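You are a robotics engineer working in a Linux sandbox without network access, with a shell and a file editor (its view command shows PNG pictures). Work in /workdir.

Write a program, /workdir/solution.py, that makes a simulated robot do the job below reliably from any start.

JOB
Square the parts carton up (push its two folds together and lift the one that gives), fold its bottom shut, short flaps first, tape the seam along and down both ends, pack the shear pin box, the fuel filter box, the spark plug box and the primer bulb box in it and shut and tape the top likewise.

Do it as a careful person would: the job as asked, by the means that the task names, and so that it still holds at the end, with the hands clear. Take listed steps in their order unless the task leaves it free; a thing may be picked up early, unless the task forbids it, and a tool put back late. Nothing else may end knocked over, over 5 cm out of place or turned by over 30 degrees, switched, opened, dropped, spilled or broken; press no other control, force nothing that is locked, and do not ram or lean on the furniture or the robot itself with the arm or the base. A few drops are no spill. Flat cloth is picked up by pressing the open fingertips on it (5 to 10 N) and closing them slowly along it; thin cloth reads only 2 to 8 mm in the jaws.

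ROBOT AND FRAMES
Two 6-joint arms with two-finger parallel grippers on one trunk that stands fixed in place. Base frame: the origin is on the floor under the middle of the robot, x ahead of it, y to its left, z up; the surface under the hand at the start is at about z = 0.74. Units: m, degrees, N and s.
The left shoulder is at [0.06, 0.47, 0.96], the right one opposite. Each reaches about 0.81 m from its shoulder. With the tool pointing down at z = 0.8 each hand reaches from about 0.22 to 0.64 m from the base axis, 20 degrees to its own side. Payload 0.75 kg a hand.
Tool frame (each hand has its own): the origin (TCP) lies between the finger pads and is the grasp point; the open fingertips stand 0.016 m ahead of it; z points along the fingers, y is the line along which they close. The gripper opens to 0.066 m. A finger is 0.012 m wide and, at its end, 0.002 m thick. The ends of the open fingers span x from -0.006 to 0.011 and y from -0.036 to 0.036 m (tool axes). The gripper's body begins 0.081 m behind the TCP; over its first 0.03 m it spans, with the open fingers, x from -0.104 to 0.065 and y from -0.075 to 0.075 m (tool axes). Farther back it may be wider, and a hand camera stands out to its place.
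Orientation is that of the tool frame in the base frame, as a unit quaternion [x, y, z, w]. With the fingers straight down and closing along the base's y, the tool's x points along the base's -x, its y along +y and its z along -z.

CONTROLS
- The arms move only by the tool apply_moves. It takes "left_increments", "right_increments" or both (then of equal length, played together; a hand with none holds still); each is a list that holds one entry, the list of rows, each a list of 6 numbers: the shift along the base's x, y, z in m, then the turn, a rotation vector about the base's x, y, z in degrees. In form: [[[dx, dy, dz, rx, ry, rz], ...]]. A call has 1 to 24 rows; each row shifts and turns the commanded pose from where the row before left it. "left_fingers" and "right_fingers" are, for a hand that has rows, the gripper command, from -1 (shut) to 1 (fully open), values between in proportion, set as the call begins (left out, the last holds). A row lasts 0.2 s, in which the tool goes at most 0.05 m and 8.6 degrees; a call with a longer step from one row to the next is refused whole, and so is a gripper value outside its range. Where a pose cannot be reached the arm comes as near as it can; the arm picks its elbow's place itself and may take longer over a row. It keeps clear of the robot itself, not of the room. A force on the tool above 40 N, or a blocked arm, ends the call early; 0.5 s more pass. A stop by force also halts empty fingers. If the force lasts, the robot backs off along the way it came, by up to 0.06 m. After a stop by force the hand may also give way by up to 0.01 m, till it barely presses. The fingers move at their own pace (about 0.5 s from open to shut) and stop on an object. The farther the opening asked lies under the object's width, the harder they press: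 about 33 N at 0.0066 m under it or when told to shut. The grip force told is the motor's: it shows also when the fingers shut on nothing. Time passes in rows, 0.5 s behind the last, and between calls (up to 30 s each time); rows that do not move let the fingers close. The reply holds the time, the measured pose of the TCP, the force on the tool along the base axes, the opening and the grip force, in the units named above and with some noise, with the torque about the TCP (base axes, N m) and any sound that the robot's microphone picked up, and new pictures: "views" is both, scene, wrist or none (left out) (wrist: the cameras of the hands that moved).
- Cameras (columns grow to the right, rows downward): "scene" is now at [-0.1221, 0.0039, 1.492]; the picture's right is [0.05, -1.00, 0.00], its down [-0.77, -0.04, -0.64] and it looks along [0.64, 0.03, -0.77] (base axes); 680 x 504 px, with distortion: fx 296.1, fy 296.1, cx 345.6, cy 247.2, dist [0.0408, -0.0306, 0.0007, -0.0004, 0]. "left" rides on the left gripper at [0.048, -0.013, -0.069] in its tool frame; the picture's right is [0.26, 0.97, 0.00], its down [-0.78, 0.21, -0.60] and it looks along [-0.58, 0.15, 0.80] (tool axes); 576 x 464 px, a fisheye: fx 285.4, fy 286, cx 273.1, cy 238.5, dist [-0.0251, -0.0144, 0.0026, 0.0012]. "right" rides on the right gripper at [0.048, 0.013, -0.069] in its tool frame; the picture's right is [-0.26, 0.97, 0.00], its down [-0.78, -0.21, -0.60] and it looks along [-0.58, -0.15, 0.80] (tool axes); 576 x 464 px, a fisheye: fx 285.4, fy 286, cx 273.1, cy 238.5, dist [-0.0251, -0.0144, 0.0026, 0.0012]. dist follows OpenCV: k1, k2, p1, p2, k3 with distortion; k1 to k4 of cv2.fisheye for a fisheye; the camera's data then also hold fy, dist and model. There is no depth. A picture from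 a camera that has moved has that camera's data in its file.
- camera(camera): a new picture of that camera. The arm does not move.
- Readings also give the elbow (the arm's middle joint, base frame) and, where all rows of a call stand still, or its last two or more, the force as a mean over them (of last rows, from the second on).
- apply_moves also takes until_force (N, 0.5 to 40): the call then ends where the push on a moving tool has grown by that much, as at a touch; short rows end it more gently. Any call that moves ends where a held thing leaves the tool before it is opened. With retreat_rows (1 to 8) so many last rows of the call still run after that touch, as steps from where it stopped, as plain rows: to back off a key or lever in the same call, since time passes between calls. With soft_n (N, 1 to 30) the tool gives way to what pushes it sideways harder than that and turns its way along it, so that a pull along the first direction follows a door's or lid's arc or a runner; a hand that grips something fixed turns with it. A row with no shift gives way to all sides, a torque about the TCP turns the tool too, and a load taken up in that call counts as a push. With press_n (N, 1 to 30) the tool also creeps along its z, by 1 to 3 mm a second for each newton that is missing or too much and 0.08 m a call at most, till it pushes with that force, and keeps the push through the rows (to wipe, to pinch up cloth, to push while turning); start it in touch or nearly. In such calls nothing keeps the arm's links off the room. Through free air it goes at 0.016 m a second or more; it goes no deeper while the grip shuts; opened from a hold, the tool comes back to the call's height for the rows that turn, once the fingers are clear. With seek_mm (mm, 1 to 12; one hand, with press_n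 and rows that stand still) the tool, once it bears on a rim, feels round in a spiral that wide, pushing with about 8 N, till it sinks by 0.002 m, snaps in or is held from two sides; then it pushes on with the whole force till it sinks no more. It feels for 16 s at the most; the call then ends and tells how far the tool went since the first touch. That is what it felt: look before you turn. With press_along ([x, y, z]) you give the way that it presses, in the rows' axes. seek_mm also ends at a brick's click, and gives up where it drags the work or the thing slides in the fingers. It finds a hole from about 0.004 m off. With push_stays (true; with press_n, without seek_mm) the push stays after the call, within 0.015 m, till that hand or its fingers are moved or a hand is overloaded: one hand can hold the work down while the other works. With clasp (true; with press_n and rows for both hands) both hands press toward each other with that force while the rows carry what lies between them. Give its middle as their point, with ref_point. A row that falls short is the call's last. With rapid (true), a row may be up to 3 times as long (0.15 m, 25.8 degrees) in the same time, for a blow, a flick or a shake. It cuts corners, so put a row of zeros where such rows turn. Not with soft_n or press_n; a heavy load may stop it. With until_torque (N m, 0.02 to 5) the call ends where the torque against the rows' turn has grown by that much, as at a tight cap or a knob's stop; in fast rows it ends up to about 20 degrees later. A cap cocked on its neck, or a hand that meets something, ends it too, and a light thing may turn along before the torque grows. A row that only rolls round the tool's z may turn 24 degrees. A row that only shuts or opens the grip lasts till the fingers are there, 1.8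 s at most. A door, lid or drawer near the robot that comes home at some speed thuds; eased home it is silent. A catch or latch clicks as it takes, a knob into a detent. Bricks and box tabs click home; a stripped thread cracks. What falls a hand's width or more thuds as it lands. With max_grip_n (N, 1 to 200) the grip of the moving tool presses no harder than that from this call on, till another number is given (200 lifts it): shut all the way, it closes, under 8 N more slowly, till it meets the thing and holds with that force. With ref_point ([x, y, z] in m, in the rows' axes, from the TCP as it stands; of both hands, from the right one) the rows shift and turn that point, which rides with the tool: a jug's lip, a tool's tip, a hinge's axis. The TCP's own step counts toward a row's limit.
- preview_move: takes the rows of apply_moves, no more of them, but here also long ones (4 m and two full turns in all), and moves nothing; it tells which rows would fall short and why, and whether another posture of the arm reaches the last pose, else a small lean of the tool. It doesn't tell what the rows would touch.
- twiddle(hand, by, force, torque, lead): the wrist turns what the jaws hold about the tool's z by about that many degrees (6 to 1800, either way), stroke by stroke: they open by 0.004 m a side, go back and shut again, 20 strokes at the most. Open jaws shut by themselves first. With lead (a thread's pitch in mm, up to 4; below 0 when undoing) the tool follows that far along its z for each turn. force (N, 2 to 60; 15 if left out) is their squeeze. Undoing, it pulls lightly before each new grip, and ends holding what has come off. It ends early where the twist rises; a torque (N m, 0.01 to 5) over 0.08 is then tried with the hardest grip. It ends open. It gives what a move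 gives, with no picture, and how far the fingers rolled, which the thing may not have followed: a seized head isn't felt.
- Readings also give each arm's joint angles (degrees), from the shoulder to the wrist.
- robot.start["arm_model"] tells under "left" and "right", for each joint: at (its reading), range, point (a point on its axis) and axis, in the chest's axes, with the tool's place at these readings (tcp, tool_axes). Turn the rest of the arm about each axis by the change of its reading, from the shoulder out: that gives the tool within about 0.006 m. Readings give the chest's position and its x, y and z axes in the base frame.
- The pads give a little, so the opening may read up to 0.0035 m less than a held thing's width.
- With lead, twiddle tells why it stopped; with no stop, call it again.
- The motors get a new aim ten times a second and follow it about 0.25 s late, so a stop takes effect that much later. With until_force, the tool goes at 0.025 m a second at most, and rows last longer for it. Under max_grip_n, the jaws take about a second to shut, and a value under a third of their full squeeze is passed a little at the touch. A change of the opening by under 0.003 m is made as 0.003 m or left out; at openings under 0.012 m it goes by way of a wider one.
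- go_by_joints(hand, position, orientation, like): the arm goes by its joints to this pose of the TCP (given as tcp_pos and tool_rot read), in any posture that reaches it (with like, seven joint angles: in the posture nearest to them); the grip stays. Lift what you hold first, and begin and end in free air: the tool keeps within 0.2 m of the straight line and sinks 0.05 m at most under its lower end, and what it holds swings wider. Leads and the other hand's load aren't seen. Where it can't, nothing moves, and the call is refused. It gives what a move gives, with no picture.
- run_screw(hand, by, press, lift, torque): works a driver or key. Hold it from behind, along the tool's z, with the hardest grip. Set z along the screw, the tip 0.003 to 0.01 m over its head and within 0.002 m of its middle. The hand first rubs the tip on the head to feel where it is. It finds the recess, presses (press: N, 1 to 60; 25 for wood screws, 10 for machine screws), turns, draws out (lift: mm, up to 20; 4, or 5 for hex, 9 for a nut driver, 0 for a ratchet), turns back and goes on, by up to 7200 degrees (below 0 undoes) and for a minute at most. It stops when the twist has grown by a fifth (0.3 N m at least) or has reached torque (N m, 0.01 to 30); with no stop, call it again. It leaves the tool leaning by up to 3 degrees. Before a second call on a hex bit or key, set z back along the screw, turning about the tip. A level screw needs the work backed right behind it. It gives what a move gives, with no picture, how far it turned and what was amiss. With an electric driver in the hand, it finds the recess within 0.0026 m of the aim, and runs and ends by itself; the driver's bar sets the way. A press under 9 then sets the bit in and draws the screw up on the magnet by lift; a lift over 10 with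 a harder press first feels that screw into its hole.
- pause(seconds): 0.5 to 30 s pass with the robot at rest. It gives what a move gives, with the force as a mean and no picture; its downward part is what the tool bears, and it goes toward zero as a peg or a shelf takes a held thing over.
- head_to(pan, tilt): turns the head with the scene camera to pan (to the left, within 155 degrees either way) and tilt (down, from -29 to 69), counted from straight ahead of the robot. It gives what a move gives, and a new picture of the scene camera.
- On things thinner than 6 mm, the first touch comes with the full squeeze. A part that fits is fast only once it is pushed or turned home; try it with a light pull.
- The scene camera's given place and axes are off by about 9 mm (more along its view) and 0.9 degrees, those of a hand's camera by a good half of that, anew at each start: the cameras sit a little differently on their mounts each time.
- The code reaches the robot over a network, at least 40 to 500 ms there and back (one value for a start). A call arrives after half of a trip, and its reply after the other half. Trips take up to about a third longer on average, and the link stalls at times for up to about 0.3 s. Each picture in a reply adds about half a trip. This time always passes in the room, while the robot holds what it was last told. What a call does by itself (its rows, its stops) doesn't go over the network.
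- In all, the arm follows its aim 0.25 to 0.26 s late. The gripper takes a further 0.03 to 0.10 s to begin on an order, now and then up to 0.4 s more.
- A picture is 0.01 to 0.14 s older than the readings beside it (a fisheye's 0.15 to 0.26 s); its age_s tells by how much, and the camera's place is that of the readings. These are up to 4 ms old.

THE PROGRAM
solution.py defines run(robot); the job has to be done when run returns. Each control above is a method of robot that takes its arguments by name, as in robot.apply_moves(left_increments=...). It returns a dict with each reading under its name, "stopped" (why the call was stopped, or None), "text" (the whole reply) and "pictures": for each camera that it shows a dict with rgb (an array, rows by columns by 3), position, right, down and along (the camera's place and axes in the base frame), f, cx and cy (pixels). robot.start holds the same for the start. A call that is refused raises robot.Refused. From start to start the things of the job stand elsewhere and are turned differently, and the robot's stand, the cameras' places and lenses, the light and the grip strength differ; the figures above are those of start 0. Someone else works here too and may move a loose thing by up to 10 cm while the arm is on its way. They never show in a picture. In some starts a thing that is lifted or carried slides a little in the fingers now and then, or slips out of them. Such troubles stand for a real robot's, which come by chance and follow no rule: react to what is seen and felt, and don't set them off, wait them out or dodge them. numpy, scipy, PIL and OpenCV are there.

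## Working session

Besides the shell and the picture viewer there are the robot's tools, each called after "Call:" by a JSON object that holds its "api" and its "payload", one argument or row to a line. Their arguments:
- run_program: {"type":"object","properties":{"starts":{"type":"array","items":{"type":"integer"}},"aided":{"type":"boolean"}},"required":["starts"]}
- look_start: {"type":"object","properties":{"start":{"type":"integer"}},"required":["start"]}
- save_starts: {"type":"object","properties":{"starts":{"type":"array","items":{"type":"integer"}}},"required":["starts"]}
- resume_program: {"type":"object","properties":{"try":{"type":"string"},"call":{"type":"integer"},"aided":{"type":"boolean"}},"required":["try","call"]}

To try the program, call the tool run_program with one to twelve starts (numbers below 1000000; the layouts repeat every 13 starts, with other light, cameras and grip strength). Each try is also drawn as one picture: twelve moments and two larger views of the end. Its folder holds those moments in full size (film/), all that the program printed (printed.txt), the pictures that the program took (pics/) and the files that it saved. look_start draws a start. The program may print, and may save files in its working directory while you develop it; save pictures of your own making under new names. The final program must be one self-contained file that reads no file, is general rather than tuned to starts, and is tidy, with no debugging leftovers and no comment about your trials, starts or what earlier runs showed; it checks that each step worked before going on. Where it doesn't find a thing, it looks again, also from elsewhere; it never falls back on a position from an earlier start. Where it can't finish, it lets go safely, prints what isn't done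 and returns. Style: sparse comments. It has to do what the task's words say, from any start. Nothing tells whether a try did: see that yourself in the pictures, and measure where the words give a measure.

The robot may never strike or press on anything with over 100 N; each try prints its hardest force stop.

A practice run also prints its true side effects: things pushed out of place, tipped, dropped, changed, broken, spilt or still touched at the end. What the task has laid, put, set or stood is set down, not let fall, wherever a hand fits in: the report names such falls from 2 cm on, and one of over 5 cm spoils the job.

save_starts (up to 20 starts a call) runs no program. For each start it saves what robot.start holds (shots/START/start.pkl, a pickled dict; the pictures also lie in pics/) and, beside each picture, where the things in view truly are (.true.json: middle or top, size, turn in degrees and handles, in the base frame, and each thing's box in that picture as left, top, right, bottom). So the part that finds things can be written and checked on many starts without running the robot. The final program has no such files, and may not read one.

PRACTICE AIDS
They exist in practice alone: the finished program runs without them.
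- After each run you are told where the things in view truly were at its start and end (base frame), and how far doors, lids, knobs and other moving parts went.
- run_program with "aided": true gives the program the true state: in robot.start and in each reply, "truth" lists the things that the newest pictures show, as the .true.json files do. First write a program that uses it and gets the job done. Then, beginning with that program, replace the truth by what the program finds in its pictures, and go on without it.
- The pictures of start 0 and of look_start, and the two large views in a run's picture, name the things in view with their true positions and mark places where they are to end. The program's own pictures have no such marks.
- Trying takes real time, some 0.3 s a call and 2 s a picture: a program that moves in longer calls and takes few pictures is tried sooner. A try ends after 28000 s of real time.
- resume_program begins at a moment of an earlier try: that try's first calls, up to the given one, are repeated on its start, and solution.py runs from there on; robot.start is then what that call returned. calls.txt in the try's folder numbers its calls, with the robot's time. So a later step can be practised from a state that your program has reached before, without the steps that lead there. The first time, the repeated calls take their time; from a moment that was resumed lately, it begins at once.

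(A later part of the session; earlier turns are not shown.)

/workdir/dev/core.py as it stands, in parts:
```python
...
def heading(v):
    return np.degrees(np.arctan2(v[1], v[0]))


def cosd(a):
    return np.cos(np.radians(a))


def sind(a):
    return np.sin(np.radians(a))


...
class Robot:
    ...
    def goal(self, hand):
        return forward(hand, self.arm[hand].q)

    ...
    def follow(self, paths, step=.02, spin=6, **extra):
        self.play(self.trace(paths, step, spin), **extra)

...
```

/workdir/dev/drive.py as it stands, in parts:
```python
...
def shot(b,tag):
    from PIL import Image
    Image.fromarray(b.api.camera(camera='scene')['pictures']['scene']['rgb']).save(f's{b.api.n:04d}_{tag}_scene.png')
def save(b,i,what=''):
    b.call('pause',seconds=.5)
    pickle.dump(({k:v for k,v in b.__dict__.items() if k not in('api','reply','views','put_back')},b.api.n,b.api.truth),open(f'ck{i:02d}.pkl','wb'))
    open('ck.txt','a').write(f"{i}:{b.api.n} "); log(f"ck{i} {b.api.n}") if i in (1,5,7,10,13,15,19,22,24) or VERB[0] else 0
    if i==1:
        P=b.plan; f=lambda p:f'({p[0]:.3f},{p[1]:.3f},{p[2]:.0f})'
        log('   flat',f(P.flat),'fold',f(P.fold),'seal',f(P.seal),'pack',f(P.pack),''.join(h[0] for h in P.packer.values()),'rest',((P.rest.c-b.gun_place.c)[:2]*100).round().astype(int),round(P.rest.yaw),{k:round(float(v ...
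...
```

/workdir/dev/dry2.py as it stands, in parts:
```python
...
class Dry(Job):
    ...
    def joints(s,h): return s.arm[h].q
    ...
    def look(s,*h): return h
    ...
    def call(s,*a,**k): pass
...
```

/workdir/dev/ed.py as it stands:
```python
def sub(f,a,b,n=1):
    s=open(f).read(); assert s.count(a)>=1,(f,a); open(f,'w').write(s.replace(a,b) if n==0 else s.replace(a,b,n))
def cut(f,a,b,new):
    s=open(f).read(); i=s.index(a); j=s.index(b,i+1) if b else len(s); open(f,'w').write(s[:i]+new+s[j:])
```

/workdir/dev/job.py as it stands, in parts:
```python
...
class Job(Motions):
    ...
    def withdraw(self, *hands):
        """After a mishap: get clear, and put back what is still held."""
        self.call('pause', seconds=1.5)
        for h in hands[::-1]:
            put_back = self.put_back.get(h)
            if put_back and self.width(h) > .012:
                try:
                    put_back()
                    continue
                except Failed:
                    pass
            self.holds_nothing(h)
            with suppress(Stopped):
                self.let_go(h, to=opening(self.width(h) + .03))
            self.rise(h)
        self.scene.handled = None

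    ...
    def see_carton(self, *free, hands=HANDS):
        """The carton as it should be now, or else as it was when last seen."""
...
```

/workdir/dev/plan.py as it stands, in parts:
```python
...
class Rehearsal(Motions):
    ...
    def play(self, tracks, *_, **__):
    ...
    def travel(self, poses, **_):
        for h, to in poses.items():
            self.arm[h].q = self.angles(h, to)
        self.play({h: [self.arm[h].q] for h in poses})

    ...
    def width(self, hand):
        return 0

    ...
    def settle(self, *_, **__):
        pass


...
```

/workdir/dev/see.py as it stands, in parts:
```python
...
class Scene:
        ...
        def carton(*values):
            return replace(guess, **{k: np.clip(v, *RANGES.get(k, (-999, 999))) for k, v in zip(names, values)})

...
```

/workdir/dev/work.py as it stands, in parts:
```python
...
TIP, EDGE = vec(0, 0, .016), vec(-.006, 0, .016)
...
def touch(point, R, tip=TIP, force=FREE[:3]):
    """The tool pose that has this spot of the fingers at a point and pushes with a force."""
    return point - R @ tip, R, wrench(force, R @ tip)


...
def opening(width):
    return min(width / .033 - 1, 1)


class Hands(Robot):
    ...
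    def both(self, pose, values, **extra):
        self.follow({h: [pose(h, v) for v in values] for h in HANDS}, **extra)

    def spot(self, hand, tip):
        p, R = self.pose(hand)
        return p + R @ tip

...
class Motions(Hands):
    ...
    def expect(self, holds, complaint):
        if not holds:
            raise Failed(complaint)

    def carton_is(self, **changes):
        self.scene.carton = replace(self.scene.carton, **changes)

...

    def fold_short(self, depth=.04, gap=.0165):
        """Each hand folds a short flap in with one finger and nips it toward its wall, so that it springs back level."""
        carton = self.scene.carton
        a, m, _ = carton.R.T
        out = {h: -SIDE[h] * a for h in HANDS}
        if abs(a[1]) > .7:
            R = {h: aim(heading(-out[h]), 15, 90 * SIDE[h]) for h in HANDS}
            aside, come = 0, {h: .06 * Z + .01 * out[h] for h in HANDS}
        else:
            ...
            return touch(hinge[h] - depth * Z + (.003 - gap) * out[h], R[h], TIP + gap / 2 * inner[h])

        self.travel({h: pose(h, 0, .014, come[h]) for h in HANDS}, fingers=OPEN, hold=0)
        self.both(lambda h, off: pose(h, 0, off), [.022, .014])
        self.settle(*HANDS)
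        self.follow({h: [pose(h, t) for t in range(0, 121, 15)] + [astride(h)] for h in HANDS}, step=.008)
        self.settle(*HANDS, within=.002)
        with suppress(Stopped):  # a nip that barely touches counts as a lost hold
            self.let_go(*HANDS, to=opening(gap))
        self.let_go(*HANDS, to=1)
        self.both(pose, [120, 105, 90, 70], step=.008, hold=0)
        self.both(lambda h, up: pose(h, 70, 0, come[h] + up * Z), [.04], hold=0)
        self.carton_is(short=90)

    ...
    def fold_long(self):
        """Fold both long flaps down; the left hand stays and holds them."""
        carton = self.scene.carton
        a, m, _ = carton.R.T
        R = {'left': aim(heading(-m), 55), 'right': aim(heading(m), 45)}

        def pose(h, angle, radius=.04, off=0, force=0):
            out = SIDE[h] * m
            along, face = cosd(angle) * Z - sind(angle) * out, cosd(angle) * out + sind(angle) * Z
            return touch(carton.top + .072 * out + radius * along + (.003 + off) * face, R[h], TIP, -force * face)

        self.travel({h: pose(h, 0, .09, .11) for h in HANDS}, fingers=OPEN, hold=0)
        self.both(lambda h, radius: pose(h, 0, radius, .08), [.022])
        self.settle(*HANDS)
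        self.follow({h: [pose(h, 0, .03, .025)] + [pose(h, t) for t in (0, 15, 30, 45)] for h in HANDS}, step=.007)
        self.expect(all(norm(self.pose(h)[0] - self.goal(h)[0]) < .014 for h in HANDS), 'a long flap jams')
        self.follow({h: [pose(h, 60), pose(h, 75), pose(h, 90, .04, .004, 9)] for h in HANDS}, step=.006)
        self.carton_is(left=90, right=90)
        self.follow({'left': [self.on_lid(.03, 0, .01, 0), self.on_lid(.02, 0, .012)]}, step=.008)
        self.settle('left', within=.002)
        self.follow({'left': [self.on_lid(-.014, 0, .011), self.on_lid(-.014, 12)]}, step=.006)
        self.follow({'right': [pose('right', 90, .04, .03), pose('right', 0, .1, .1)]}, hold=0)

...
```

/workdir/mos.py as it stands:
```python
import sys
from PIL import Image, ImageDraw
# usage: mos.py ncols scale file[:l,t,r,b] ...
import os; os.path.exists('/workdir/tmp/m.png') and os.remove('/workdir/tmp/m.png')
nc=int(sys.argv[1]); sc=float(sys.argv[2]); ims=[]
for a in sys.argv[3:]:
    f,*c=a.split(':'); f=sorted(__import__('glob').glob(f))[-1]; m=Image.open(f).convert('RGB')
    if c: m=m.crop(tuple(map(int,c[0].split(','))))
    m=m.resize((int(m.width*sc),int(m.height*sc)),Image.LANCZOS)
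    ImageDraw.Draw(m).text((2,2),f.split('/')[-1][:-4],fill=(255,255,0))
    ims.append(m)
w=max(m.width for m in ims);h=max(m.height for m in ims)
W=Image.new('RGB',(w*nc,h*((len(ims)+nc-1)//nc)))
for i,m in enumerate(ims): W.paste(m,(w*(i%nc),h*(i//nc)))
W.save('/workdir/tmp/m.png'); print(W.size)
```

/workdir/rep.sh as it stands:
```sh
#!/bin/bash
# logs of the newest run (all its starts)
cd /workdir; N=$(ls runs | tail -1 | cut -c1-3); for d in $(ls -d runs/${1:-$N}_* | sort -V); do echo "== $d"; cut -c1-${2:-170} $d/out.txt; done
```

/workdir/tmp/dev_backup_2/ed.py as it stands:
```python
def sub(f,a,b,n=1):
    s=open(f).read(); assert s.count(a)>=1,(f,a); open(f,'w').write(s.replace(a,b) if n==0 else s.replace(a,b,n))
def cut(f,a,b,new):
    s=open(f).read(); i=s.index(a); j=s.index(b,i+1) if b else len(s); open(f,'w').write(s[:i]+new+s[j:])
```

```bash
cd /workdir && ./rep.sh; cat runs/068_start1/ck.txt; echo; cat runs/068_start0/ck.txt
```

```text
== runs/068_start0
ck1 46
   flat (0.435,-0.030,-90) fold (0.390,0.000,-90) seal (0.410,-0.090,-14) pack (0.385,0.000,0) rrll rest [8 0] -23 {'table': 1.3}
   > not yet: the fuel filter box has been moved
   [157] held prime (array([4., 0., 4.]), 33)
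ck5 168
ck7 200
   [243] fit sta (398,-4,-92.7) a47 s0 l0 r0 d(8,-4,-0.0) q0.95 | a46 s0/-0 l0/-5
ck10 259
   [276] fit sta (393,-2,-89.5) a90 s72 l1 r-0 d(-0,-0,0.0) q0.97 | a89 s88/86 l1/-5
   [310] fit sta (375,-243,-14.3) a90 s72 l92 r18 d(-37,-148,-1.0) q0.86 | a88 s87/87 l11/15
   [310] fit sta (375,-243,-16.7) a90 s72 l92 r19 d(0,-0,-2.4) q0.85 | a88 s87/87 l11/15
   [310] fit sta (375,-243,-14.3) a90 s72 l92 r18 d(-37,-148,-1.0) q0.86 | a88 s87/87 l11/15
   [314] fit sta (374,-244,-15.0) a90 s72 l92 r17 d(-38,-149,-1.7) q0.93 | a88 s87/87 l11/15
   [314] taped False .................. .................. 0.00 
   > not yet: a long flap jams
FAILED shutting and taping the bottom | a long flap jams | persist:41 < <lambda>:87 < seal:260 < <lambda>:1 < go:73 < run:52
[315] at l [ 360   50 1098] e[0 2 1] F[-2  3 -3] w66 | r [ 350 -197 1116] e[-1 -2  0] F[-3 -2 -4] w66
== runs/068_start1
ck1 46
   flat (0.435,-0.030,-90) fold (0.390,0.000,-90) seal (0.410,-0.090,-14) pack (0.385,0.000,0) rrll rest [0 0] -27 {'table': 1.8}
   [142] held prime (array([-4.,  0.,  1.]), 3)
ck5 152
ck7 184
   [227] fit sta (403,-0,-91.3) a49 s0 l0 r0 d(13,-0,-0.5) q0.96 | a47 s0/-0 l0/-4
ck10 243
  !! call 249 stopped in row 4 (right hand): the held thing left the tool; the commanded pose is now the measured one
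   [256] fit sta (390,4,-89.1) a90 s68 l-2 r2 d(-2,2,0.4) q0.98 | a88 s87/89 l0/-5
   [288] fit sta (387,-191,-15.1) a90 s68 l50 r19 d(-28,-102,-0.4) q0.90 | a87 s88/89 l12/18
   [288] taped False .................. .................. 0.00 
   > not yet: a long flap jams
FAILED shutting and taping the bottom | a long flap jams | persist:41 < <lambda>:87 < seal:260 < <lambda>:1 < go:73 < run:52
[289] at l [ 356   69 1079] e[ 0  1 -1] F[ 1 -2  0] w66 | r [ 328 -233 1078] e[ 0 -1 -3] F[-1 -1 -3] w66
1:46 2:71 3:98 4:124 5:152 6:168 7:184 8:211 9:228 10:243 11:257 12:272 
1:46 2:71 3:112 4:138 5:168 6:184 7:200 8:228 9:244 10:259 11:277 12:293 
```

```bash
cd /workdir && sed -n '292,312p' runs/068_start0/calls.txt | cut -c1-200; ls runs/068_start0/film | head -20; echo '{"snap":0,"run":"068","step":12,"stop":13,"pre":"film(b,\"fold_long\"); Job.seal=lambda s:s.fold_long()"}' > dev/cfg.json
```

```text
292 532.2 s camera
293 533.8 s pause
294 536.5 s apply_moves
295 538.4 s apply_moves
296 539.8 s apply_moves
297 541.3 s apply_moves
298 542.7 s apply_moves
299 547.4 s apply_moves
300 549.5 s pause
301 551.2 s apply_moves
302 553.2 s apply_moves
303 554.1 s go_by_joints
304 555.7 s apply_moves
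305 557.8 s apply_moves
306 558.6 s go_by_joints
307 561.3 s apply_moves
308 562.6 s pause
309 562.7 s camera
310 563.0 s camera
311 566.3 s apply_moves
312 567.4 s pause
00_0s.png
01_22s.png
02_49s.png
03_97s.png
04_121s.png
05_155s.png
06_197s.png
07_251s.png
08_317s.png
09_394s.png
10_488s.png
11_568s.png
```

Call:
{"api": "resume_program", "payload": {
  "try": "068_start0",
  "call": 293,
  "aided": true
}}

```text
start 0: the program ran to its end; ended at 550 s after 13 calls; force stops 0; side effects: parcel back bottom is still touched; parcel front bottom is still touched; picture: runs/069_start0/film.png
truly, at the start (base frame, m): shear pin box middle [0.334, -0.263, 0.752], turned -90.0 degrees; parts carton inside top [0.304, 0.028, 0.813], turned -89.0 degrees; fuel filter box middle [0.548, 0.179, 0.758], turned 134.0 degrees; spark plug box middle [0.325, 0.206, 0.753], turned 172.0 degrees; primer bulb box middle [0.612, -0.16, 0.756], turned -104.0 degrees; parts carton back wall middle [0.348, -0.111, 0.751], turned to 178.0 degrees (shut 90.0, open 0.0); parts carton back bottom flap middle [0.264, -0.112, 0.751], turned to 0.0 degrees (shut 90.0, open 0.0); parts carton back top flap middle [0.431, -0.11, 0.751], turned to 0.0 degrees (shut 90.0, open 0.0); parts carton left wall middle [0.346, 0.059, 0.748], turned to 2.0 degrees (shut 90.0, open 0.0); parts carton left bottom flap middle [0.266, 0.058, 0.748], turned to 0.0 degrees (shut 90.0, open 0.0); parts carton front bottom flap middle [0.262, 0.028, 0.742], turned to 0.0 degrees (shut 90.0, open 0.0); parts carton front top flap middle [0.43, 0.03, 0.742], turned to 0.0 degrees (shut 90.0, open 0.0); parts carton left top flap middle [0.426, 0.06, 0.748], turned to 0.0 degrees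 (shut 90.0, open 0.0); red tape gun middle [0.445, -0.406, 0.769], turned 10.0 degrees
truly, at the end (base frame, m): parts carton middle [0.425, -0.022, 0.859], turned 168.0 degrees; shear pin box middle [0.405, -0.548, 0.752], turned -13.0 degrees; parts carton inside top [0.41, -0.092, 0.901], turned 168.0 degrees; fuel filter box middle [0.553, 0.288, 0.758], turned 161.0 degrees; spark plug box middle [0.314, 0.315, 0.753], turned -32.0 degrees; primer bulb box middle [0.525, -0.632, 0.756], turned 161.0 degrees; parts carton front bottom flap middle [0.422, -0.036, 0.94], turned to 23.5 degrees (shut 90.0, open 0.0); parts carton back bottom flap middle [0.394, -0.143, 0.938], turned to 31.5 degrees (shut 90.0, open 0.0); parts carton back wall middle [0.39, -0.161, 0.859], turned to 91.8 degrees (shut 90.0, open 0.0); parts carton left bottom flap middle [0.472, -0.105, 0.905], turned to 87.5 degrees (shut 90.0, open 0.0); parts carton right bottom flap middle [0.343, -0.078, 0.905], turned to 87.1 degrees (shut 90.0, open 0.0); parts carton left wall middle [0.507, -0.113, 0.859], turned to 88.2 degrees (shut 90.0, open 0.0); parts carton right wall middle [0.308, -0.07, 0.859], turned to 88.2 degrees (shut 90.0, open 0.0); parts carton front top flap middle [0.425, -0.022, 0.775], turned to 0.1 degrees (shut 90.0, open 0.0); parts carton back top flap middle [0.39, -0.16, 0.775], turned to 2.3 degrees (shut 90.0, open 0.0); parts carton left top flap middle [0.508, -0.114, 0.779], turned to -1.3 degrees (shut 90.0, open 0.0)
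truly, parts that move: parts carton back wall turns from 90 (shut) to 0 (open) degrees: 178 at the start, 45 to 178 on the way, 91.8 at the end; parts carton back bottom flap turns from 90 (shut) to 0 (open) degrees: 0 at the start, -15.5 to 31.5 on the way, 31.5 at the end; parts carton back top flap turns from 90 (shut) to 0 (open) degrees: 0 at the start, -0.3 to 2.3 on the way, 2.3 at the end; parts carton left wall turns from 90 (shut) to 0 (open) degrees: 2 at the start, 2 to 135 on the way, 88.2 at the end; parts carton left bottom flap turns from 90 (shut) to 0 (open) degrees: 0 at the start, 0 to 164.3 on the way, 87.5 at the end; parts carton front bottom flap turns from 90 (shut) to 0 (open) degrees: 0 at the start, 0 to 23.5 on the way, 23.5 at the end; parts carton front top flap turns from 90 (shut) to 0 (open) degrees: 0 at the start, 0 to 3.4 on the way, 0.1 at the end; parts carton left top flap turns from 90 (shut) to 0 (open) degrees: 0 at the start, -1.5 to 0 on the way, -1.3 at the end
```

```bash
cd /workdir && ./rep.sh
```

```text
== runs/069_start0
   [295] [0.412, -0.089, 0.901] 167.0 [0. 0. 1.] bb-5 lb88 rb86 l e[ 0  1 -5] w66.0 r e[1 0 2] w66.0
   [297] [0.412, -0.089, 0.901] 167.0 [0. 0. 1.] bb-5 lb88 rb86 l e[ 0  0 -3] w66.0 r e[1 0 3] w66.0
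   [299] [0.412, -0.089, 0.901] 167.0 [0. 0. 1.] bb-5 lb88 rb86 l e[ 1  0 -2] w66.0 r e[ 1  1 -1] w66.0
   [301] [0.412, -0.089, 0.901] 167.0 [0. 0. 1.] bb-5 lb88 rb86 l e[0 0 0] w66.0 r e[ 0  0 -1] w66.0
   [303] [0.412, -0.089, 0.901] 167.0 [0. 0. 1.] bb-5 lb88 rb86 r e[ 0  0 -1] w66.0
   [305] [0.41, -0.092, 0.901] 168.0 [0. 0. 1.] fb24 bb32 lb88 rb87 l e[12 10  2] w66.0 r e[ 2 -7  0] w66.0
FAILED shutting and taping the bottom | a long flap jams | expect:168 < fold_long:404 < <lambda>:1 < go:73 < run:52
[306] at l [437 -27 954] e[12 10  2] F[8 3 3] w66 | r [ 401 -157  955] e[ 2 -7  0] F[ 0 -7  2] w66
```

```bash
cd /workdir/dev && cat > x1.py <<'E'
def flaps(b,tag):
    b.api.camera(camera='scene'); T=b.api.truth; e='top' if b.scene.carton.stance=='sitting' else 'bottom'
    log(f"   [{b.api.n}] t{b.reply['t']:.1f}",tag,[T[f'{k} {e} flap']['now'] for k in ('left','right')],[round(b.width(h)*1e3,1) for h in HANDS],[round(b.reply[h+'_gripper_force'],1) for h in HANDS])
lg=Job.let_go
def let_go(s,*hands,to=.3):
    try: lg(s,*hands,to=to)
    finally:
        flaps(s,f'to {to:.2f}')
        if to<0:
            for k in range(2): s.call('pause',seconds=1.5); flaps(s,'  held')
Job.let_go=let_go
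def shut(s):
    for gap in (.018,.0165,.015):
        s.fold_short(gap=gap); flaps(s,f'rest {gap}'); s.call('pause',seconds=10); flaps(s,'later'); s.see_carton('short','left','right')
Job.shut_short=shut
E
echo '{"snap":0,"run":"068","step":10,"stop":11,"pre":"exec(open(\"/workdir/dev/x1.py\").read())"}' > cfg.json
```

```text
(no output)
```

Call:
{"api": "resume_program", "payload": {
  "try": "068_start0",
  "call": 259,
  "aided": true
}}

```text
start 0: the program ran to its end; ended at 613 s after 73 calls; force stops 0; side effects: none; picture: runs/070_start0/film.png
truly, at the start (base frame, m): shear pin box middle [0.334, -0.263, 0.752], turned -90.0 degrees; parts carton inside top [0.304, 0.028, 0.813], turned -89.0 degrees; fuel filter box middle [0.548, 0.179, 0.758], turned 134.0 degrees; spark plug box middle [0.325, 0.206, 0.753], turned 172.0 degrees; primer bulb box middle [0.612, -0.16, 0.756], turned -104.0 degrees; parts carton back wall middle [0.348, -0.111, 0.751], turned to 178.0 degrees (shut 90.0, open 0.0); parts carton back bottom flap middle [0.264, -0.112, 0.751], turned to 0.0 degrees (shut 90.0, open 0.0); parts carton back top flap middle [0.431, -0.11, 0.751], turned to 0.0 degrees (shut 90.0, open 0.0); parts carton left wall middle [0.346, 0.059, 0.748], turned to 2.0 degrees (shut 90.0, open 0.0); parts carton left bottom flap middle [0.266, 0.058, 0.748], turned to 0.0 degrees (shut 90.0, open 0.0); parts carton front bottom flap middle [0.262, 0.028, 0.742], turned to 0.0 degrees (shut 90.0, open 0.0); parts carton front top flap middle [0.43, 0.03, 0.742], turned to 0.0 degrees (shut 90.0, open 0.0); parts carton left top flap middle [0.426, 0.06, 0.748], turned to 0.0 degrees (shut 90.0, open 0.0); red tape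 gun middle [0.445, -0.406, 0.769], turned 10.0 degrees
truly, at the end (base frame, m): parts carton middle [0.31, -0.001, 0.859], turned -85.0 degrees; shear pin box middle [0.405, -0.548, 0.752], turned -13.0 degrees; parts carton inside top [0.382, 0.005, 0.901], turned -85.0 degrees; fuel filter box middle [0.553, 0.288, 0.758], turned 161.0 degrees; spark plug box middle [0.314, 0.315, 0.753], turned -32.0 degrees; primer bulb box middle [0.525, -0.632, 0.756], turned 161.0 degrees; parts carton front bottom flap middle [0.31, -0.001, 0.943], turned to 0.1 degrees (shut 90.0, open 0.0); parts carton left bottom flap middle [0.375, 0.068, 0.897], turned to 99.5 degrees (shut 90.0, open 0.0); parts carton right bottom flap middle [0.389, -0.064, 0.898], turned to 98.6 degrees (shut 90.0, open 0.0); parts carton left wall middle [0.373, 0.103, 0.859], turned to 87.5 degrees (shut 90.0, open 0.0); parts carton right wall middle [0.391, -0.1, 0.859], turned to 87.5 degrees (shut 90.0, open 0.0); parts carton back bottom flap middle [0.457, 0.006, 0.943], turned to -4.9 degrees (shut 90.0, open 0.0); parts carton back wall middle [0.454, 0.005, 0.859], turned to 92.5 degrees (shut 90.0, open 0.0); parts carton left top flap middle [0.373, 0.104, 0.779], turned to -1.3 degrees (shut 90.0, open 0.0); parts carton right top flap middle [0.391, -0.099, 0.779], turned to 1.1 degrees (shut 90.0, open 0.0); parts carton front top flap middle [0.311, -0.001, 0.775], turned to 0.9 degrees (shut 90.0, open 0.0)
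truly, parts that move: parts carton back wall turns from 90 (shut) to 0 (open) degrees: 178 at the start, 45 to 178 on the way, 92.5 at the end; parts carton back bottom flap turns from 90 (shut) to 0 (open) degrees: 0 at the start, -15.5 to 0 on the way, -4.9 at the end; parts carton back top flap turns from 90 (shut) to 0 (open) degrees: 0 at the start, -0.1 to 0.9 on the way, 0.7 at the end; parts carton left wall turns from 90 (shut) to 0 (open) degrees: 2 at the start, 2 to 135 on the way, 87.5 at the end; parts carton left bottom flap turns from 90 (shut) to 0 (open) degrees: 0 at the start, 0 to 164.1 on the way, 99.5 at the end; parts carton front bottom flap turns from 90 (shut) to 0 (open) degrees: 0 at the start, 0 to 1.9 on the way, 0.1 at the end; parts carton front top flap turns from 90 (shut) to 0 (open) degrees: 0 at the start, 0 to 2.9 on the way, 0.9 at the end; parts carton left top flap turns from 90 (shut) to 0 (open) degrees: 0 at the start, -1.5 to 0 on the way, -1.3 at the end
```

```bash
cd /workdir && ./rep.sh
```

```text
== runs/070_start0
  !! call 267 stopped in row 4 (right hand): the held thing left the tool; the commanded pose is now the measured one
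   [268] t490.3 to -0.45 [160.1, 160.5] [18.4, 17.2] [1.7, 2.7]
   [270] t492.8   held [160.1, 160.5] [18.4, 17.2] [2.5, 3.0]
   [272] t495.1   held [160.1, 160.5] [18.4, 17.2] [2.4, 2.5]
   [274] t497.1 to 1.00 [132.6, 130.7] [66.0, 66.0] [0.1, 0.7]
   [277] t501.6 rest 0.018 [95.3, 95.5] [66.0, 66.0] [0.0, 0.0]
   [279] t512.4 later [95.3, 95.5] [66.0, 66.0] [0.0, 0.0]
   [283] fit sta (394,-1,-88.5) a90 s79 l2 r-1 d(1,0,1.1) q0.97 | a88 s95/96 l0/-5
   [292] t537.1 to -0.50 [164.1, 161.5] [15.2, 16.4] [2.2, 2.5]
   [294] t539.4   held [164.1, 161.5] [15.2, 16.4] [2.5, 1.8]
   [296] t541.8   held [164.1, 161.5] [15.2, 16.4] [2.1, 2.4]
   [298] t543.6 to 1.00 [132.3, 131.9] [66.0, 66.0] [0.6, 0.1]
   [301] t548.0 rest 0.0165 [99.4, 98.0] [65.6, 66.0] [0.2, 0.1]
   [303] t558.8 later [99.4, 98.0] [65.6, 66.0] [0.1, 0.0]
   [307] fit sta (392,-2,-87.3) a90 s90 l2 r0 d(-2,-1,1.2) q0.96 | a88 s99/98 l0/-5
   [316] t583.8 to -0.55 [163.6, 162.6] [15.2, 15.2] [2.3, 2.1]
   [318] t586.1   held [163.6, 162.6] [15.2, 15.2] [1.3, 1.8]
   [320] t588.4   held [163.6, 162.6] [15.2, 15.2] [1.8, 1.4]
   [322] t590.2 to 1.00 [133.4, 131.1] [66.0, 66.0] [0.2, 0.0]
   [325] t594.6 rest 0.015 [99.5, 98.6] [66.0, 66.0] [0.1, 0.0]
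   [327] t605.5 later [99.5, 98.6] [66.0, 66.0] [0.0, 0.0]
   [331] fit sta (391,-2,-85.6) a90 s84 l1 r-0 d(-2,0,1.7) q0.97 | a88 s100/99 l0/-5
```

```bash
cd /workdir/dev && python3 - <<'E'
from ed import *
sub('work.py',"def fold_short(self, depth=.04, gap=.0165):","def fold_short(self, depth=.04, gap=.0185):")
sub('work.py',"""            self.let_go(*HANDS, to=opening(gap))
""","""            self.let_go(*HANDS, to=opening(gap))
        self.play({h: [self.arm[h].q] for h in HANDS}, hold=22)  # the crease takes its set slowly
""")
sub('job.py',"""        self.call('pause', seconds=1.5)
        for h in hands[::-1]:
""","""        self.call('pause', seconds=1.5)
        with suppress(Stopped):
            self.play({h: [self.joints(h)] for h in hands}, hold=3)
        for h in hands[::-1]:
""")
E
echo '{"snap":0,"run":"068","step":10,"stop":13,"pre":"trace_tape(b,()); _s=Job.seal; Job.seal=lambda s:(once(s),_s(s))"}' > cfg.json
```

```text
(no output)
```

Call:
{"api": "resume_program", "payload": {
  "try": "068_start1",
  "call": 243,
  "aided": true
}}

```text
start 1: the program ran to its end; ended at 562 s after 58 calls; force stops 0; side effects: none; picture: runs/071_start1/film.png
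truly, at the start (base frame, m): shear pin box middle [0.346, -0.28, 0.752], turned 173.0 degrees; parts carton inside top [0.376, 0.022, 0.813], turned -88.0 degrees; fuel filter box middle [0.414, 0.189, 0.758], turned -82.0 degrees; spark plug box middle [0.344, 0.232, 0.753], turned -99.0 degrees; primer bulb box middle [0.454, -0.253, 0.756], turned -66.0 degrees; parts carton back bottom flap middle [0.339, -0.119, 0.751], turned to 0.0 degrees (shut 90.0, open 0.0); parts carton back wall middle [0.423, -0.116, 0.751], turned to 178.0 degrees (shut 90.0, open 0.0); parts carton left bottom flap middle [0.337, 0.051, 0.748], turned to 0.0 degrees (shut 90.0, open 0.0); parts carton front bottom flap middle [0.335, 0.021, 0.742], turned to 0.0 degrees (shut 90.0, open 0.0); parts carton back top flap middle [0.507, -0.113, 0.751], turned to 0.0 degrees (shut 90.0, open 0.0); parts carton left wall middle [0.417, 0.054, 0.748], turned to 2.0 degrees (shut 90.0, open 0.0); parts carton left top flap middle [0.497, 0.057, 0.748], turned to 0.0 degrees (shut 90.0, open 0.0); parts carton front top flap middle [0.502, 0.027, 0.742], turned to 0.0 degrees (shut 90.0, open 0.0)
truly, at the end (base frame, m): parts carton middle [0.428, -0.058, 0.859], turned 166.0 degrees; shear pin box middle [0.365, -0.635, 0.752], turned 152.0 degrees; parts carton inside top [0.411, -0.127, 0.901], turned 166.0 degrees; fuel filter box middle [0.533, 0.308, 0.758], turned -19.0 degrees; spark plug box middle [0.356, 0.325, 0.753], turned 154.0 degrees; primer bulb box middle [0.562, -0.285, 0.756], turned -161.0 degrees; parts carton back bottom flap middle [0.389, -0.185, 0.941], turned to 16.8 degrees (shut 90.0, open 0.0); parts carton front bottom flap middle [0.427, -0.065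, 0.942], turned to 12.1 degrees (shut 90.0, open 0.0); parts carton right bottom flap middle [0.343, -0.112, 0.901], turned to 93.3 degrees (shut 90.0, open 0.0); parts carton back wall middle [0.386, -0.195, 0.859], turned to 92.8 degrees (shut 90.0, open 0.0); parts carton left bottom flap middle [0.472, -0.142, 0.899], turned to 96.6 degrees (shut 90.0, open 0.0); parts carton right wall middle [0.309, -0.101, 0.859], turned to 87.2 degrees (shut 90.0, open 0.0); parts carton left wall middle [0.506, -0.152, 0.859], turned to 87.2 degrees (shut 90.0, open 0.0); parts carton back top flap middle [0.386, -0.195, 0.775], turned to 0.8 degrees (shut 90.0, open 0.0); parts carton right top flap middle [0.309, -0.101, 0.779], turned to 1.2 degrees (shut 90.0, open 0.0); parts carton front top flap middle [0.428, -0.058, 0.775], turned to 0.6 degrees (shut 90.0, open 0.0)
truly, parts that move: parts carton back bottom flap turns from 90 (shut) to 0 (open) degrees: 0 at the start, -15 to 34.2 on the way, 16.8 at the end; parts carton back wall turns from 90 (shut) to 0 (open) degrees: 178 at the start, 45 to 178 on the way, 92.8 at the end; parts carton left bottom flap turns from 90 (shut) to 0 (open) degrees: 0 at the start, 0 to 160.8 on the way, 96.6 at the end; parts carton front bottom flap turns from 90 (shut) to 0 (open) degrees: 0 at the start, 0 to 28.1 on the way, 12.1 at the end; parts carton back top flap turns from 90 (shut) to 0 (open) degrees: 0 at the start, -0.2 to 1.2 on the way, 0.8 at the end; parts carton left wall turns from 90 (shut) to 0 (open) degrees: 2 at the start, 2 to 135 on the way, 87.2 at the end; parts carton left top flap turns from 90 (shut) to 0 (open) degrees: 0 at the start, -1.5 to 0 on the way, -1.3 at the end; parts carton front top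 flap turns from 90 (shut) to 0 (open) degrees: 0 at the start, 0 to 3.3 on the way, 0.6 at the end
```

```bash
cd /workdir && ./rep.sh
```

```text
== runs/071_start1
  !! call 253 stopped in row 5 (left hand): the held thing left the tool; the commanded pose is now the measured one
   [265] fit sta (389,15,-89.1) a90 s61 l-2 r2 d(-2,13,0.4) q0.97 | a87 s97/93 l0/-5
   [300] fit sta (409,-123,-14.0) a90 s61 l14 r18 d(-6,-30,-0.0) q0.98 | a87 s97/93 l12/17
   [300] taped False .................. .................. 0.00 
   > not yet: a long flap jams
FAILED shutting and taping the bottom | a long flap jams | persist:41 < <lambda>:87 < seal:262 < <lambda>:1 < go:73 < run:52
[301] at l [ 356   64 1080] e[-1  0 -1] F[ 0  1 -2] w66 | r [ 327 -234 1078] e[ 0  1 -2] F[-1  0 -2] w66
```

```bash
cd /workdir/dev && cat ../runs/071_start1/ck.txt && cat > x1.py <<'E'
from PIL import Image
def seal(self):
        carton = self.scene.carton
        a, m, _ = carton.R.T
        R = {'left': aim(heading(-m), 55), 'right': aim(heading(m), 45)}
        def pose(h, angle, radius=.04, off=0, force=0):
            out = SIDE[h] * m
            along, face = cosd(angle) * Z - sind(angle) * out, cosd(angle) * out + sind(angle) * Z
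            return touch(carton.top + .072 * out + radius * along + (.003 + off) * face, R[h], TIP, -force * face)
        self.travel({h: pose(h, 0, .09, .11) for h in HANDS}, fingers=OPEN, hold=0)
        self.both(lambda h, radius: pose(h, 0, radius, .08), [.022])
        self.settle(*HANDS)
        self.follow({h: [pose(h, 0, .03, .025)] for h in HANDS})
        for t in (0,15,30,45,60,75):
            self.follow({h: [pose(h, t)] for h in HANDS}, step=.007)
            shot(self,f'l{t}'); T=self.api.truth
            log(f'[{self.api.n}]',t,T['inside']['top'],[round(T[f'{k} bottom flap']['now']) for k in ('front','back','left','right')],*[f"{h[0]} e{((self.pose(h)[0]-self.goal(h)[0])@carton.R*1e3).round().astype(int)} F{np.round(self.reply[h+'_force']@carton.R).astype(int)}" for h in HANDS])
            if t in (30,45):
                for v in self.look(*HANDS): Image.fromarray(v.rgb).save(f'l{t}_{v.hand}.png')
Job.seal=seal
E
echo '{"snap":0,"run":"071","step":12,"stop":13,"pre":"exec(open(\"/workdir/dev/x1.py\").read())"}' > cfg.json
```

```text
11:266 12:282 
```

Call:
{"api": "resume_program", "payload": {
  "try": "071_start1",
  "call": 282,
  "aided": true
}}

```text
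start 1: the program ran to its end; ended at 558 s after 25 calls; force stops 0; side effects: parcel back bottom is still touched; parcel front bottom is still touched; picture: runs/072_start1/film.png
truly, at the start (base frame, m): shear pin box middle [0.346, -0.28, 0.752], turned 173.0 degrees; parts carton inside top [0.376, 0.022, 0.813], turned -88.0 degrees; fuel filter box middle [0.414, 0.189, 0.758], turned -82.0 degrees; spark plug box middle [0.344, 0.232, 0.753], turned -99.0 degrees; primer bulb box middle [0.454, -0.253, 0.756], turned -66.0 degrees; parts carton back bottom flap middle [0.339, -0.119, 0.751], turned to 0.0 degrees (shut 90.0, open 0.0); parts carton back wall middle [0.423, -0.116, 0.751], turned to 178.0 degrees (shut 90.0, open 0.0); parts carton left bottom flap middle [0.337, 0.051, 0.748], turned to 0.0 degrees (shut 90.0, open 0.0); parts carton front bottom flap middle [0.335, 0.021, 0.742], turned to 0.0 degrees (shut 90.0, open 0.0); parts carton back top flap middle [0.507, -0.113, 0.751], turned to 0.0 degrees (shut 90.0, open 0.0); parts carton left wall middle [0.417, 0.054, 0.748], turned to 2.0 degrees (shut 90.0, open 0.0); parts carton left top flap middle [0.497, 0.057, 0.748], turned to 0.0 degrees (shut 90.0, open 0.0); parts carton front top flap middle [0.502, 0.027, 0.742], turned to 0.0 degrees (shut 90.0, open 0.0)
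truly, at the end (base frame, m): parts carton middle [0.435, -0.029, 0.859], turned 166.0 degrees; shear pin box middle [0.365, -0.635, 0.752], turned 152.0 degrees; parts carton inside top [0.417, -0.099, 0.901], turned 166.0 degrees; fuel filter box middle [0.533, 0.308, 0.758], turned -19.0 degrees; spark plug box middle [0.356, 0.325, 0.753], turned 154.0 degrees; parts carton back bottom flap middle [0.401, -0.134, 0.917], turned to 73.3 degrees (shut 90.0, open 0.0); parts carton front bottom flap middle [0.428, -0.058, 0.927], turned to 55.8 degrees (shut 90.0, open 0.0); parts carton back wall middle [0.393, -0.167, 0.859], turned to 92.8 degrees (shut 90.0, open 0.0); parts carton right bottom flap middle [0.349, -0.083, 0.901], turned to 93.3 degrees (shut 90.0, open 0.0); parts carton left bottom flap middle [0.479, -0.113, 0.899], turned to 96.7 degrees (shut 90.0, open 0.0); parts carton right wall middle [0.315, -0.073, 0.859], turned to 87.2 degrees (shut 90.0, open 0.0); parts carton back top flap middle [0.393, -0.165, 0.775], turned to 3.3 degrees (shut 90.0, open 0.0); parts carton front top flap middle [0.435, -0.028, 0.775], turned to -1.5 degrees (shut 90.0, open 0.0); parts carton left top flap middle [0.513, -0.124, 0.779], turned to -1.3 degrees (shut 90.0, open 0.0); parts carton right top flap middle [0.316, -0.073, 0.779], turned to 1.2 degrees (shut 90.0, open 0.0); leaflet middle [0.752, -0.016, 0.873], turned -98.0 degrees
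truly, parts that move: parts carton back bottom flap turns from 90 (shut) to 0 (open) degrees: 0 at the start, -5 to 73.3 on the way, 73.3 at the end; parts carton back wall turns from 90 (shut) to 0 (open) degrees: 178 at the start, 91.3 to 178 on the way, 92.8 at the end; parts carton left bottom flap turns from 90 (shut) to 0 (open) degrees: 0 at the start, 0 to 160.8 on the way, 96.7 at the end; parts carton front bottom flap turns from 90 (shut) to 0 (open) degrees: 0 at the start, 0 to 55.8 on the way, 55.8 at the end; parts carton back top flap turns from 90 (shut) to 0 (open) degrees: 0 at the start, 0 to 3.3 on the way, 3.3 at the end; parts carton left wall turns from 90 (shut) to 0 (open) degrees: 2 at the start, 2 to 88.7 on the way, 87.2 at the end; parts carton left top flap turns from 90 (shut) to 0 (open) degrees: 0 at the start, -1.4 to 0 on the way, -1.3 at the end; parts carton front top flap turns from 90 (shut) to 0 (open) degrees: 0 at the start, -1.5 to 1.5 on the way, -1.5 at the end
```

```bash
cd /workdir && ./rep.sh; D=runs/072_start1; python3 mos.py 3 1 $D/*l30_scene.png $D/l30_left.png $D/l30_right.png $D/*l45_scene.png $D/l45_left.png $D/l45_right.png
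```

```text
== runs/072_start1
[290] 0 [0.417, -0.095, 0.901] [1, -4, 97, 93] l e[1 2 0] F[-7  4 -3] r e[-2 -1 -2] F[-4 -4 -3]
[292] 15 [0.418, -0.095, 0.901] [8, 7, 97, 93] l e[ 5  8 -2] F[-5  6  0] r e[ 0 -3 -4] F[-4 -8 -2]
[294] 30 [0.418, -0.095, 0.901] [15, 20, 97, 93] l e[ 9 13  0] F[-8 11  0] r e[ 2 -4 -2] F[ -2 -10   1]
[299] 45 [0.417, -0.097, 0.901] [27, 38, 97, 93] l e[10 13  1] F[-7 13  0] r e[ 2 -4 -1] F[-1 -8  2]
[304] 60 [0.417, -0.098, 0.901] [37, 55, 97, 93] l e[10 14  6] F[ 2 10  6] r e[ 2 -4  0] F[ -3 -12   4]
[306] 75 [0.417, -0.099, 0.901] [56, 73, 97, 93] l e[10 12  9] F[8 6 6] r e[ 2 -3  1] F[ 1 -7  5]
ck13 307
(2040, 1008)
```

View /workdir/tmp/m.png

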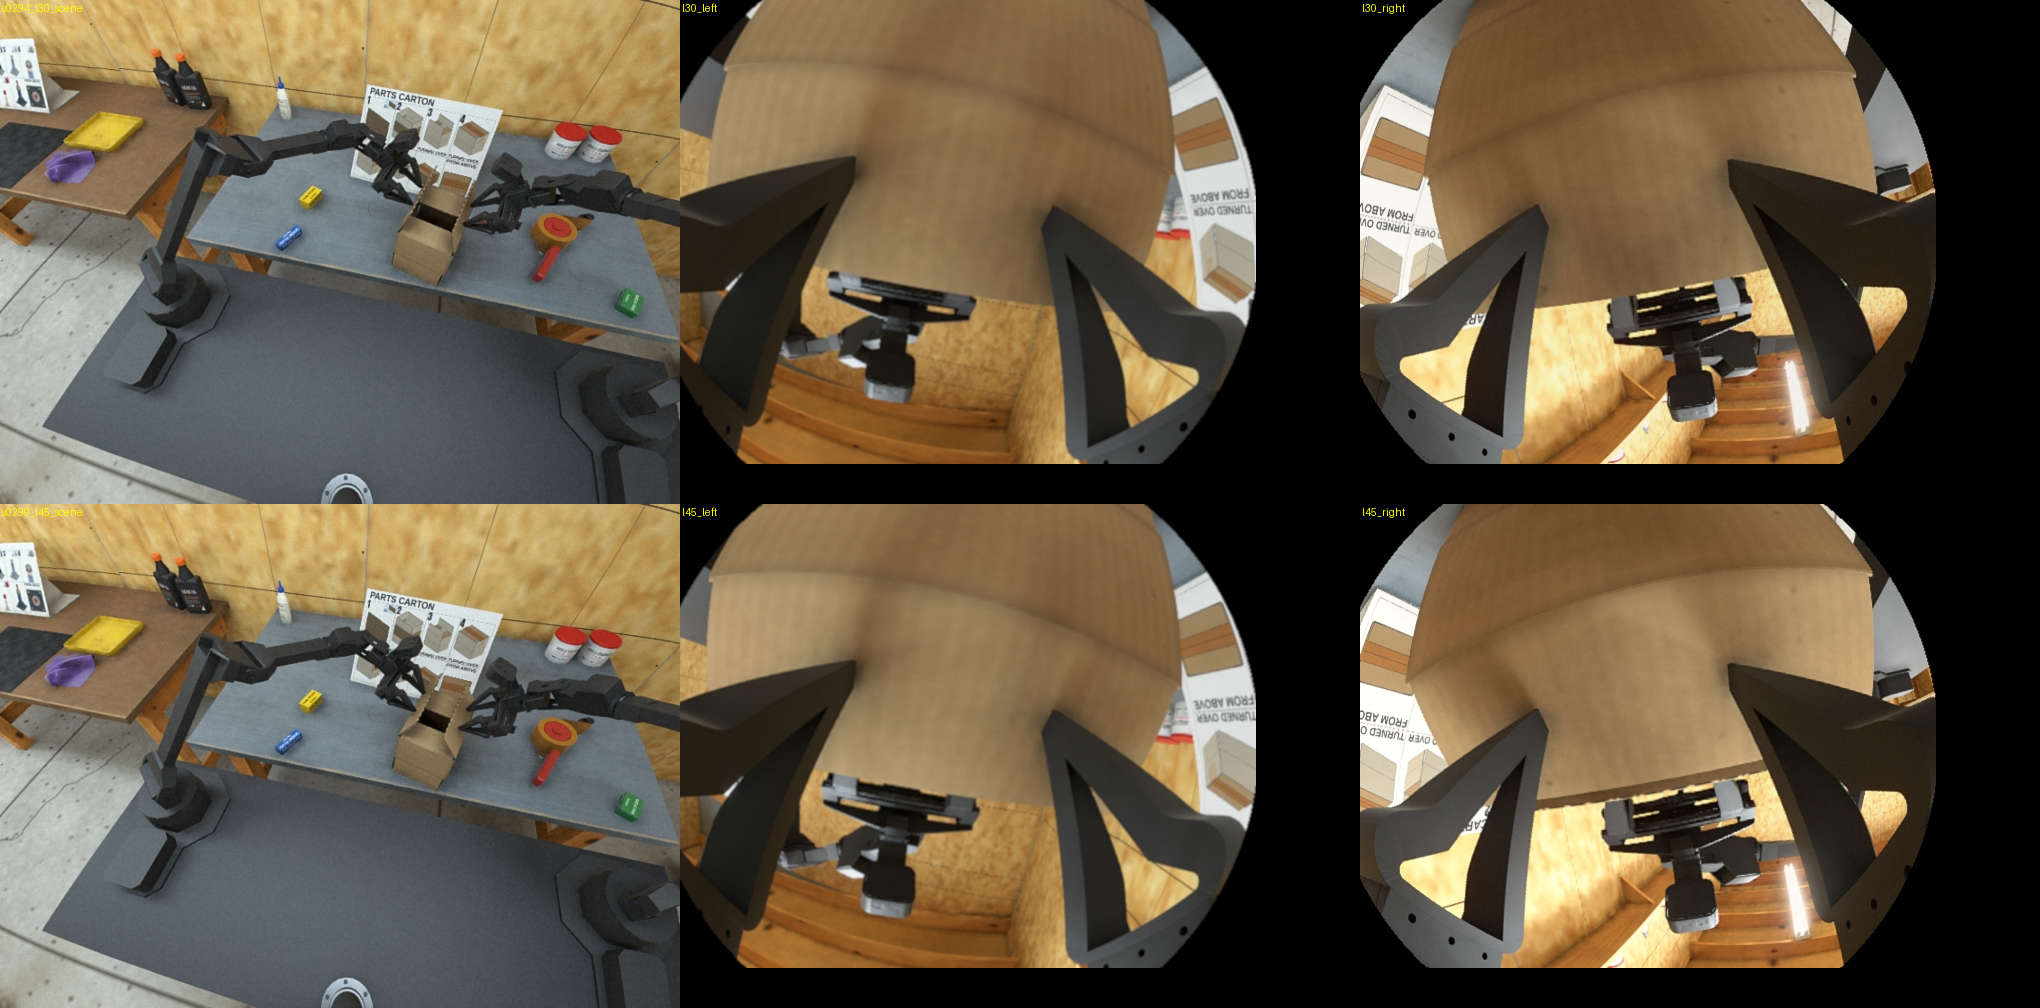

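```bash
cd /workdir/dev && python3 - <<'E'
from ed import *
cut('work.py',"        self.follow({h: [pose(h, 0, .03, .025)] + [pose(h, t) for t in (0, 15, 30, 45)]","        self.carton_is(left=90, right=90)","""        self.follow({h: [pose(h, 0, .03, .025)] + [pose(h, t, force=min(t / 5, 4.5)) for t in range(0, 76, 15)] for h in HANDS},
                    step=.007)
        self.expect(all((self.spot(h, TIP) - carton.top) @ m * SIDE[h] < .046 for h in HANDS), 'a long flap jams')
        self.follow({h: [pose(h, 90, .04, .004, 9)] for h in HANDS}, step=.006)
""")
E
echo '{"snap":0,"run":"071","step":12,"stop":13,"pre":"trace_tape(b,()); _s=Job.seal; Job.seal=lambda s:(once(s),_s(s))"}' > cfg.json
```

```text
(no output)
```

Call:
{"api": "resume_program", "payload": {
  "try": "071_start1",
  "call": 282,
  "aided": true
}}

```text
start 1: the program ran to its end; ended at 709 s after 74 calls; force stops 0; side effects: none; picture: runs/073_start1/film.png
truly, at the start (base frame, m): shear pin box middle [0.346, -0.28, 0.752], turned 173.0 degrees; parts carton inside top [0.376, 0.022, 0.813], turned -88.0 degrees; fuel filter box middle [0.414, 0.189, 0.758], turned -82.0 degrees; spark plug box middle [0.344, 0.232, 0.753], turned -99.0 degrees; primer bulb box middle [0.454, -0.253, 0.756], turned -66.0 degrees; parts carton back bottom flap middle [0.339, -0.119, 0.751], turned to 0.0 degrees (shut 90.0, open 0.0); parts carton back wall middle [0.423, -0.116, 0.751], turned to 178.0 degrees (shut 90.0, open 0.0); parts carton left bottom flap middle [0.337, 0.051, 0.748], turned to 0.0 degrees (shut 90.0, open 0.0); parts carton front bottom flap middle [0.335, 0.021, 0.742], turned to 0.0 degrees (shut 90.0, open 0.0); parts carton back top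 flap middle [0.507, -0.113, 0.751], turned to 0.0 degrees (shut 90.0, open 0.0); parts carton left wall middle [0.417, 0.054, 0.748], turned to 2.0 degrees (shut 90.0, open 0.0); parts carton left top flap middle [0.497, 0.057, 0.748], turned to 0.0 degrees (shut 90.0, open 0.0); parts carton front top flap middle [0.502, 0.027, 0.742], turned to 0.0 degrees (shut 90.0, open 0.0)
truly, at the end (base frame, m): parts carton middle [0.424, -0.019, 0.859], turned 168.0 degrees; shear pin box middle [0.365, -0.635, 0.752], turned 152.0 degrees; parts carton inside top [0.409, -0.089, 0.901], turned 168.0 degrees; fuel filter box middle [0.533, 0.308, 0.758], turned -19.0 degrees; spark plug box middle [0.356, 0.325, 0.753], turned 154.0 degrees; primer bulb box middle [0.562, -0.285, 0.756], turned -161.0 degrees; parts carton right bottom flap middle [0.347, -0.074, 0.901], turned to 93.3 degrees (shut 90.0, open 0.0); parts carton right wall middle [0.311, -0.068, 0.859], turned to 91.7 degrees (shut 90.0, open 0.0); parts carton front bottom flap middle [0.417, -0.054, 0.907], turned to 90.5 degrees (shut 90.0, open 0.0); parts carton back bottom flap middle [0.405, -0.125, 0.907], turned to 90.5 degrees (shut 90.0, open 0.0); parts carton right top flap middle [0.312, -0.068, 0.779], turned to 1.1 degrees (shut 90.0, open 0.0); parts carton back wall middle [0.398, -0.16, 0.859], turned to 88.3 degrees (shut 90.0, open 0.0); parts carton left bottom flap middle [0.476, -0.105, 0.899], turned to 96.9 degrees (shut 90.0, open 0.0); parts carton front top flap middle [0.424, -0.02, 0.775], turned to 2.0 degrees (shut 90.0, open 0.0); parts carton back top flap middle [0.398, -0.16, 0.775], turned to 0.1 degrees (shut 90.0, open 0.0); parts carton left wall middle [0.51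, -0.111, 0.859], turned to 91.7 degrees (shut 90.0, open 0.0)
truly, parts that move: parts carton back bottom flap turns from 90 (shut) to 0 (open) degrees: 0 at the start, -4.1 to 90.7 on the way, 90.5 at the end; parts carton back wall turns from 90 (shut) to 0 (open) degrees: 178 at the start, 88.2 to 178 on the way, 88.3 at the end; parts carton left bottom flap turns from 90 (shut) to 0 (open) degrees: 0 at the start, 0 to 98.1 on the way, 96.9 at the end; parts carton front bottom flap turns from 90 (shut) to 0 (open) degrees: 0 at the start, 0 to 90.5 on the way, 90.5 at the end; parts carton back top flap turns from 90 (shut) to 0 (open) degrees: 0 at the start, -1.5 to 3.1 on the way, 0.1 at the end; parts carton left wall turns from 90 (shut) to 0 (open) degrees: 2 at the start, 2 to 91.8 on the way, 91.7 at the end; parts carton left top flap turns from 90 (shut) to 0 (open) degrees: 0 at the start, -1.3 to 0 on the way, -1.3 at the end; parts carton front top flap turns from 90 (shut) to 0 (open) degrees: 0 at the start, -0.8 to 3.2 on the way, 2 at the end
```

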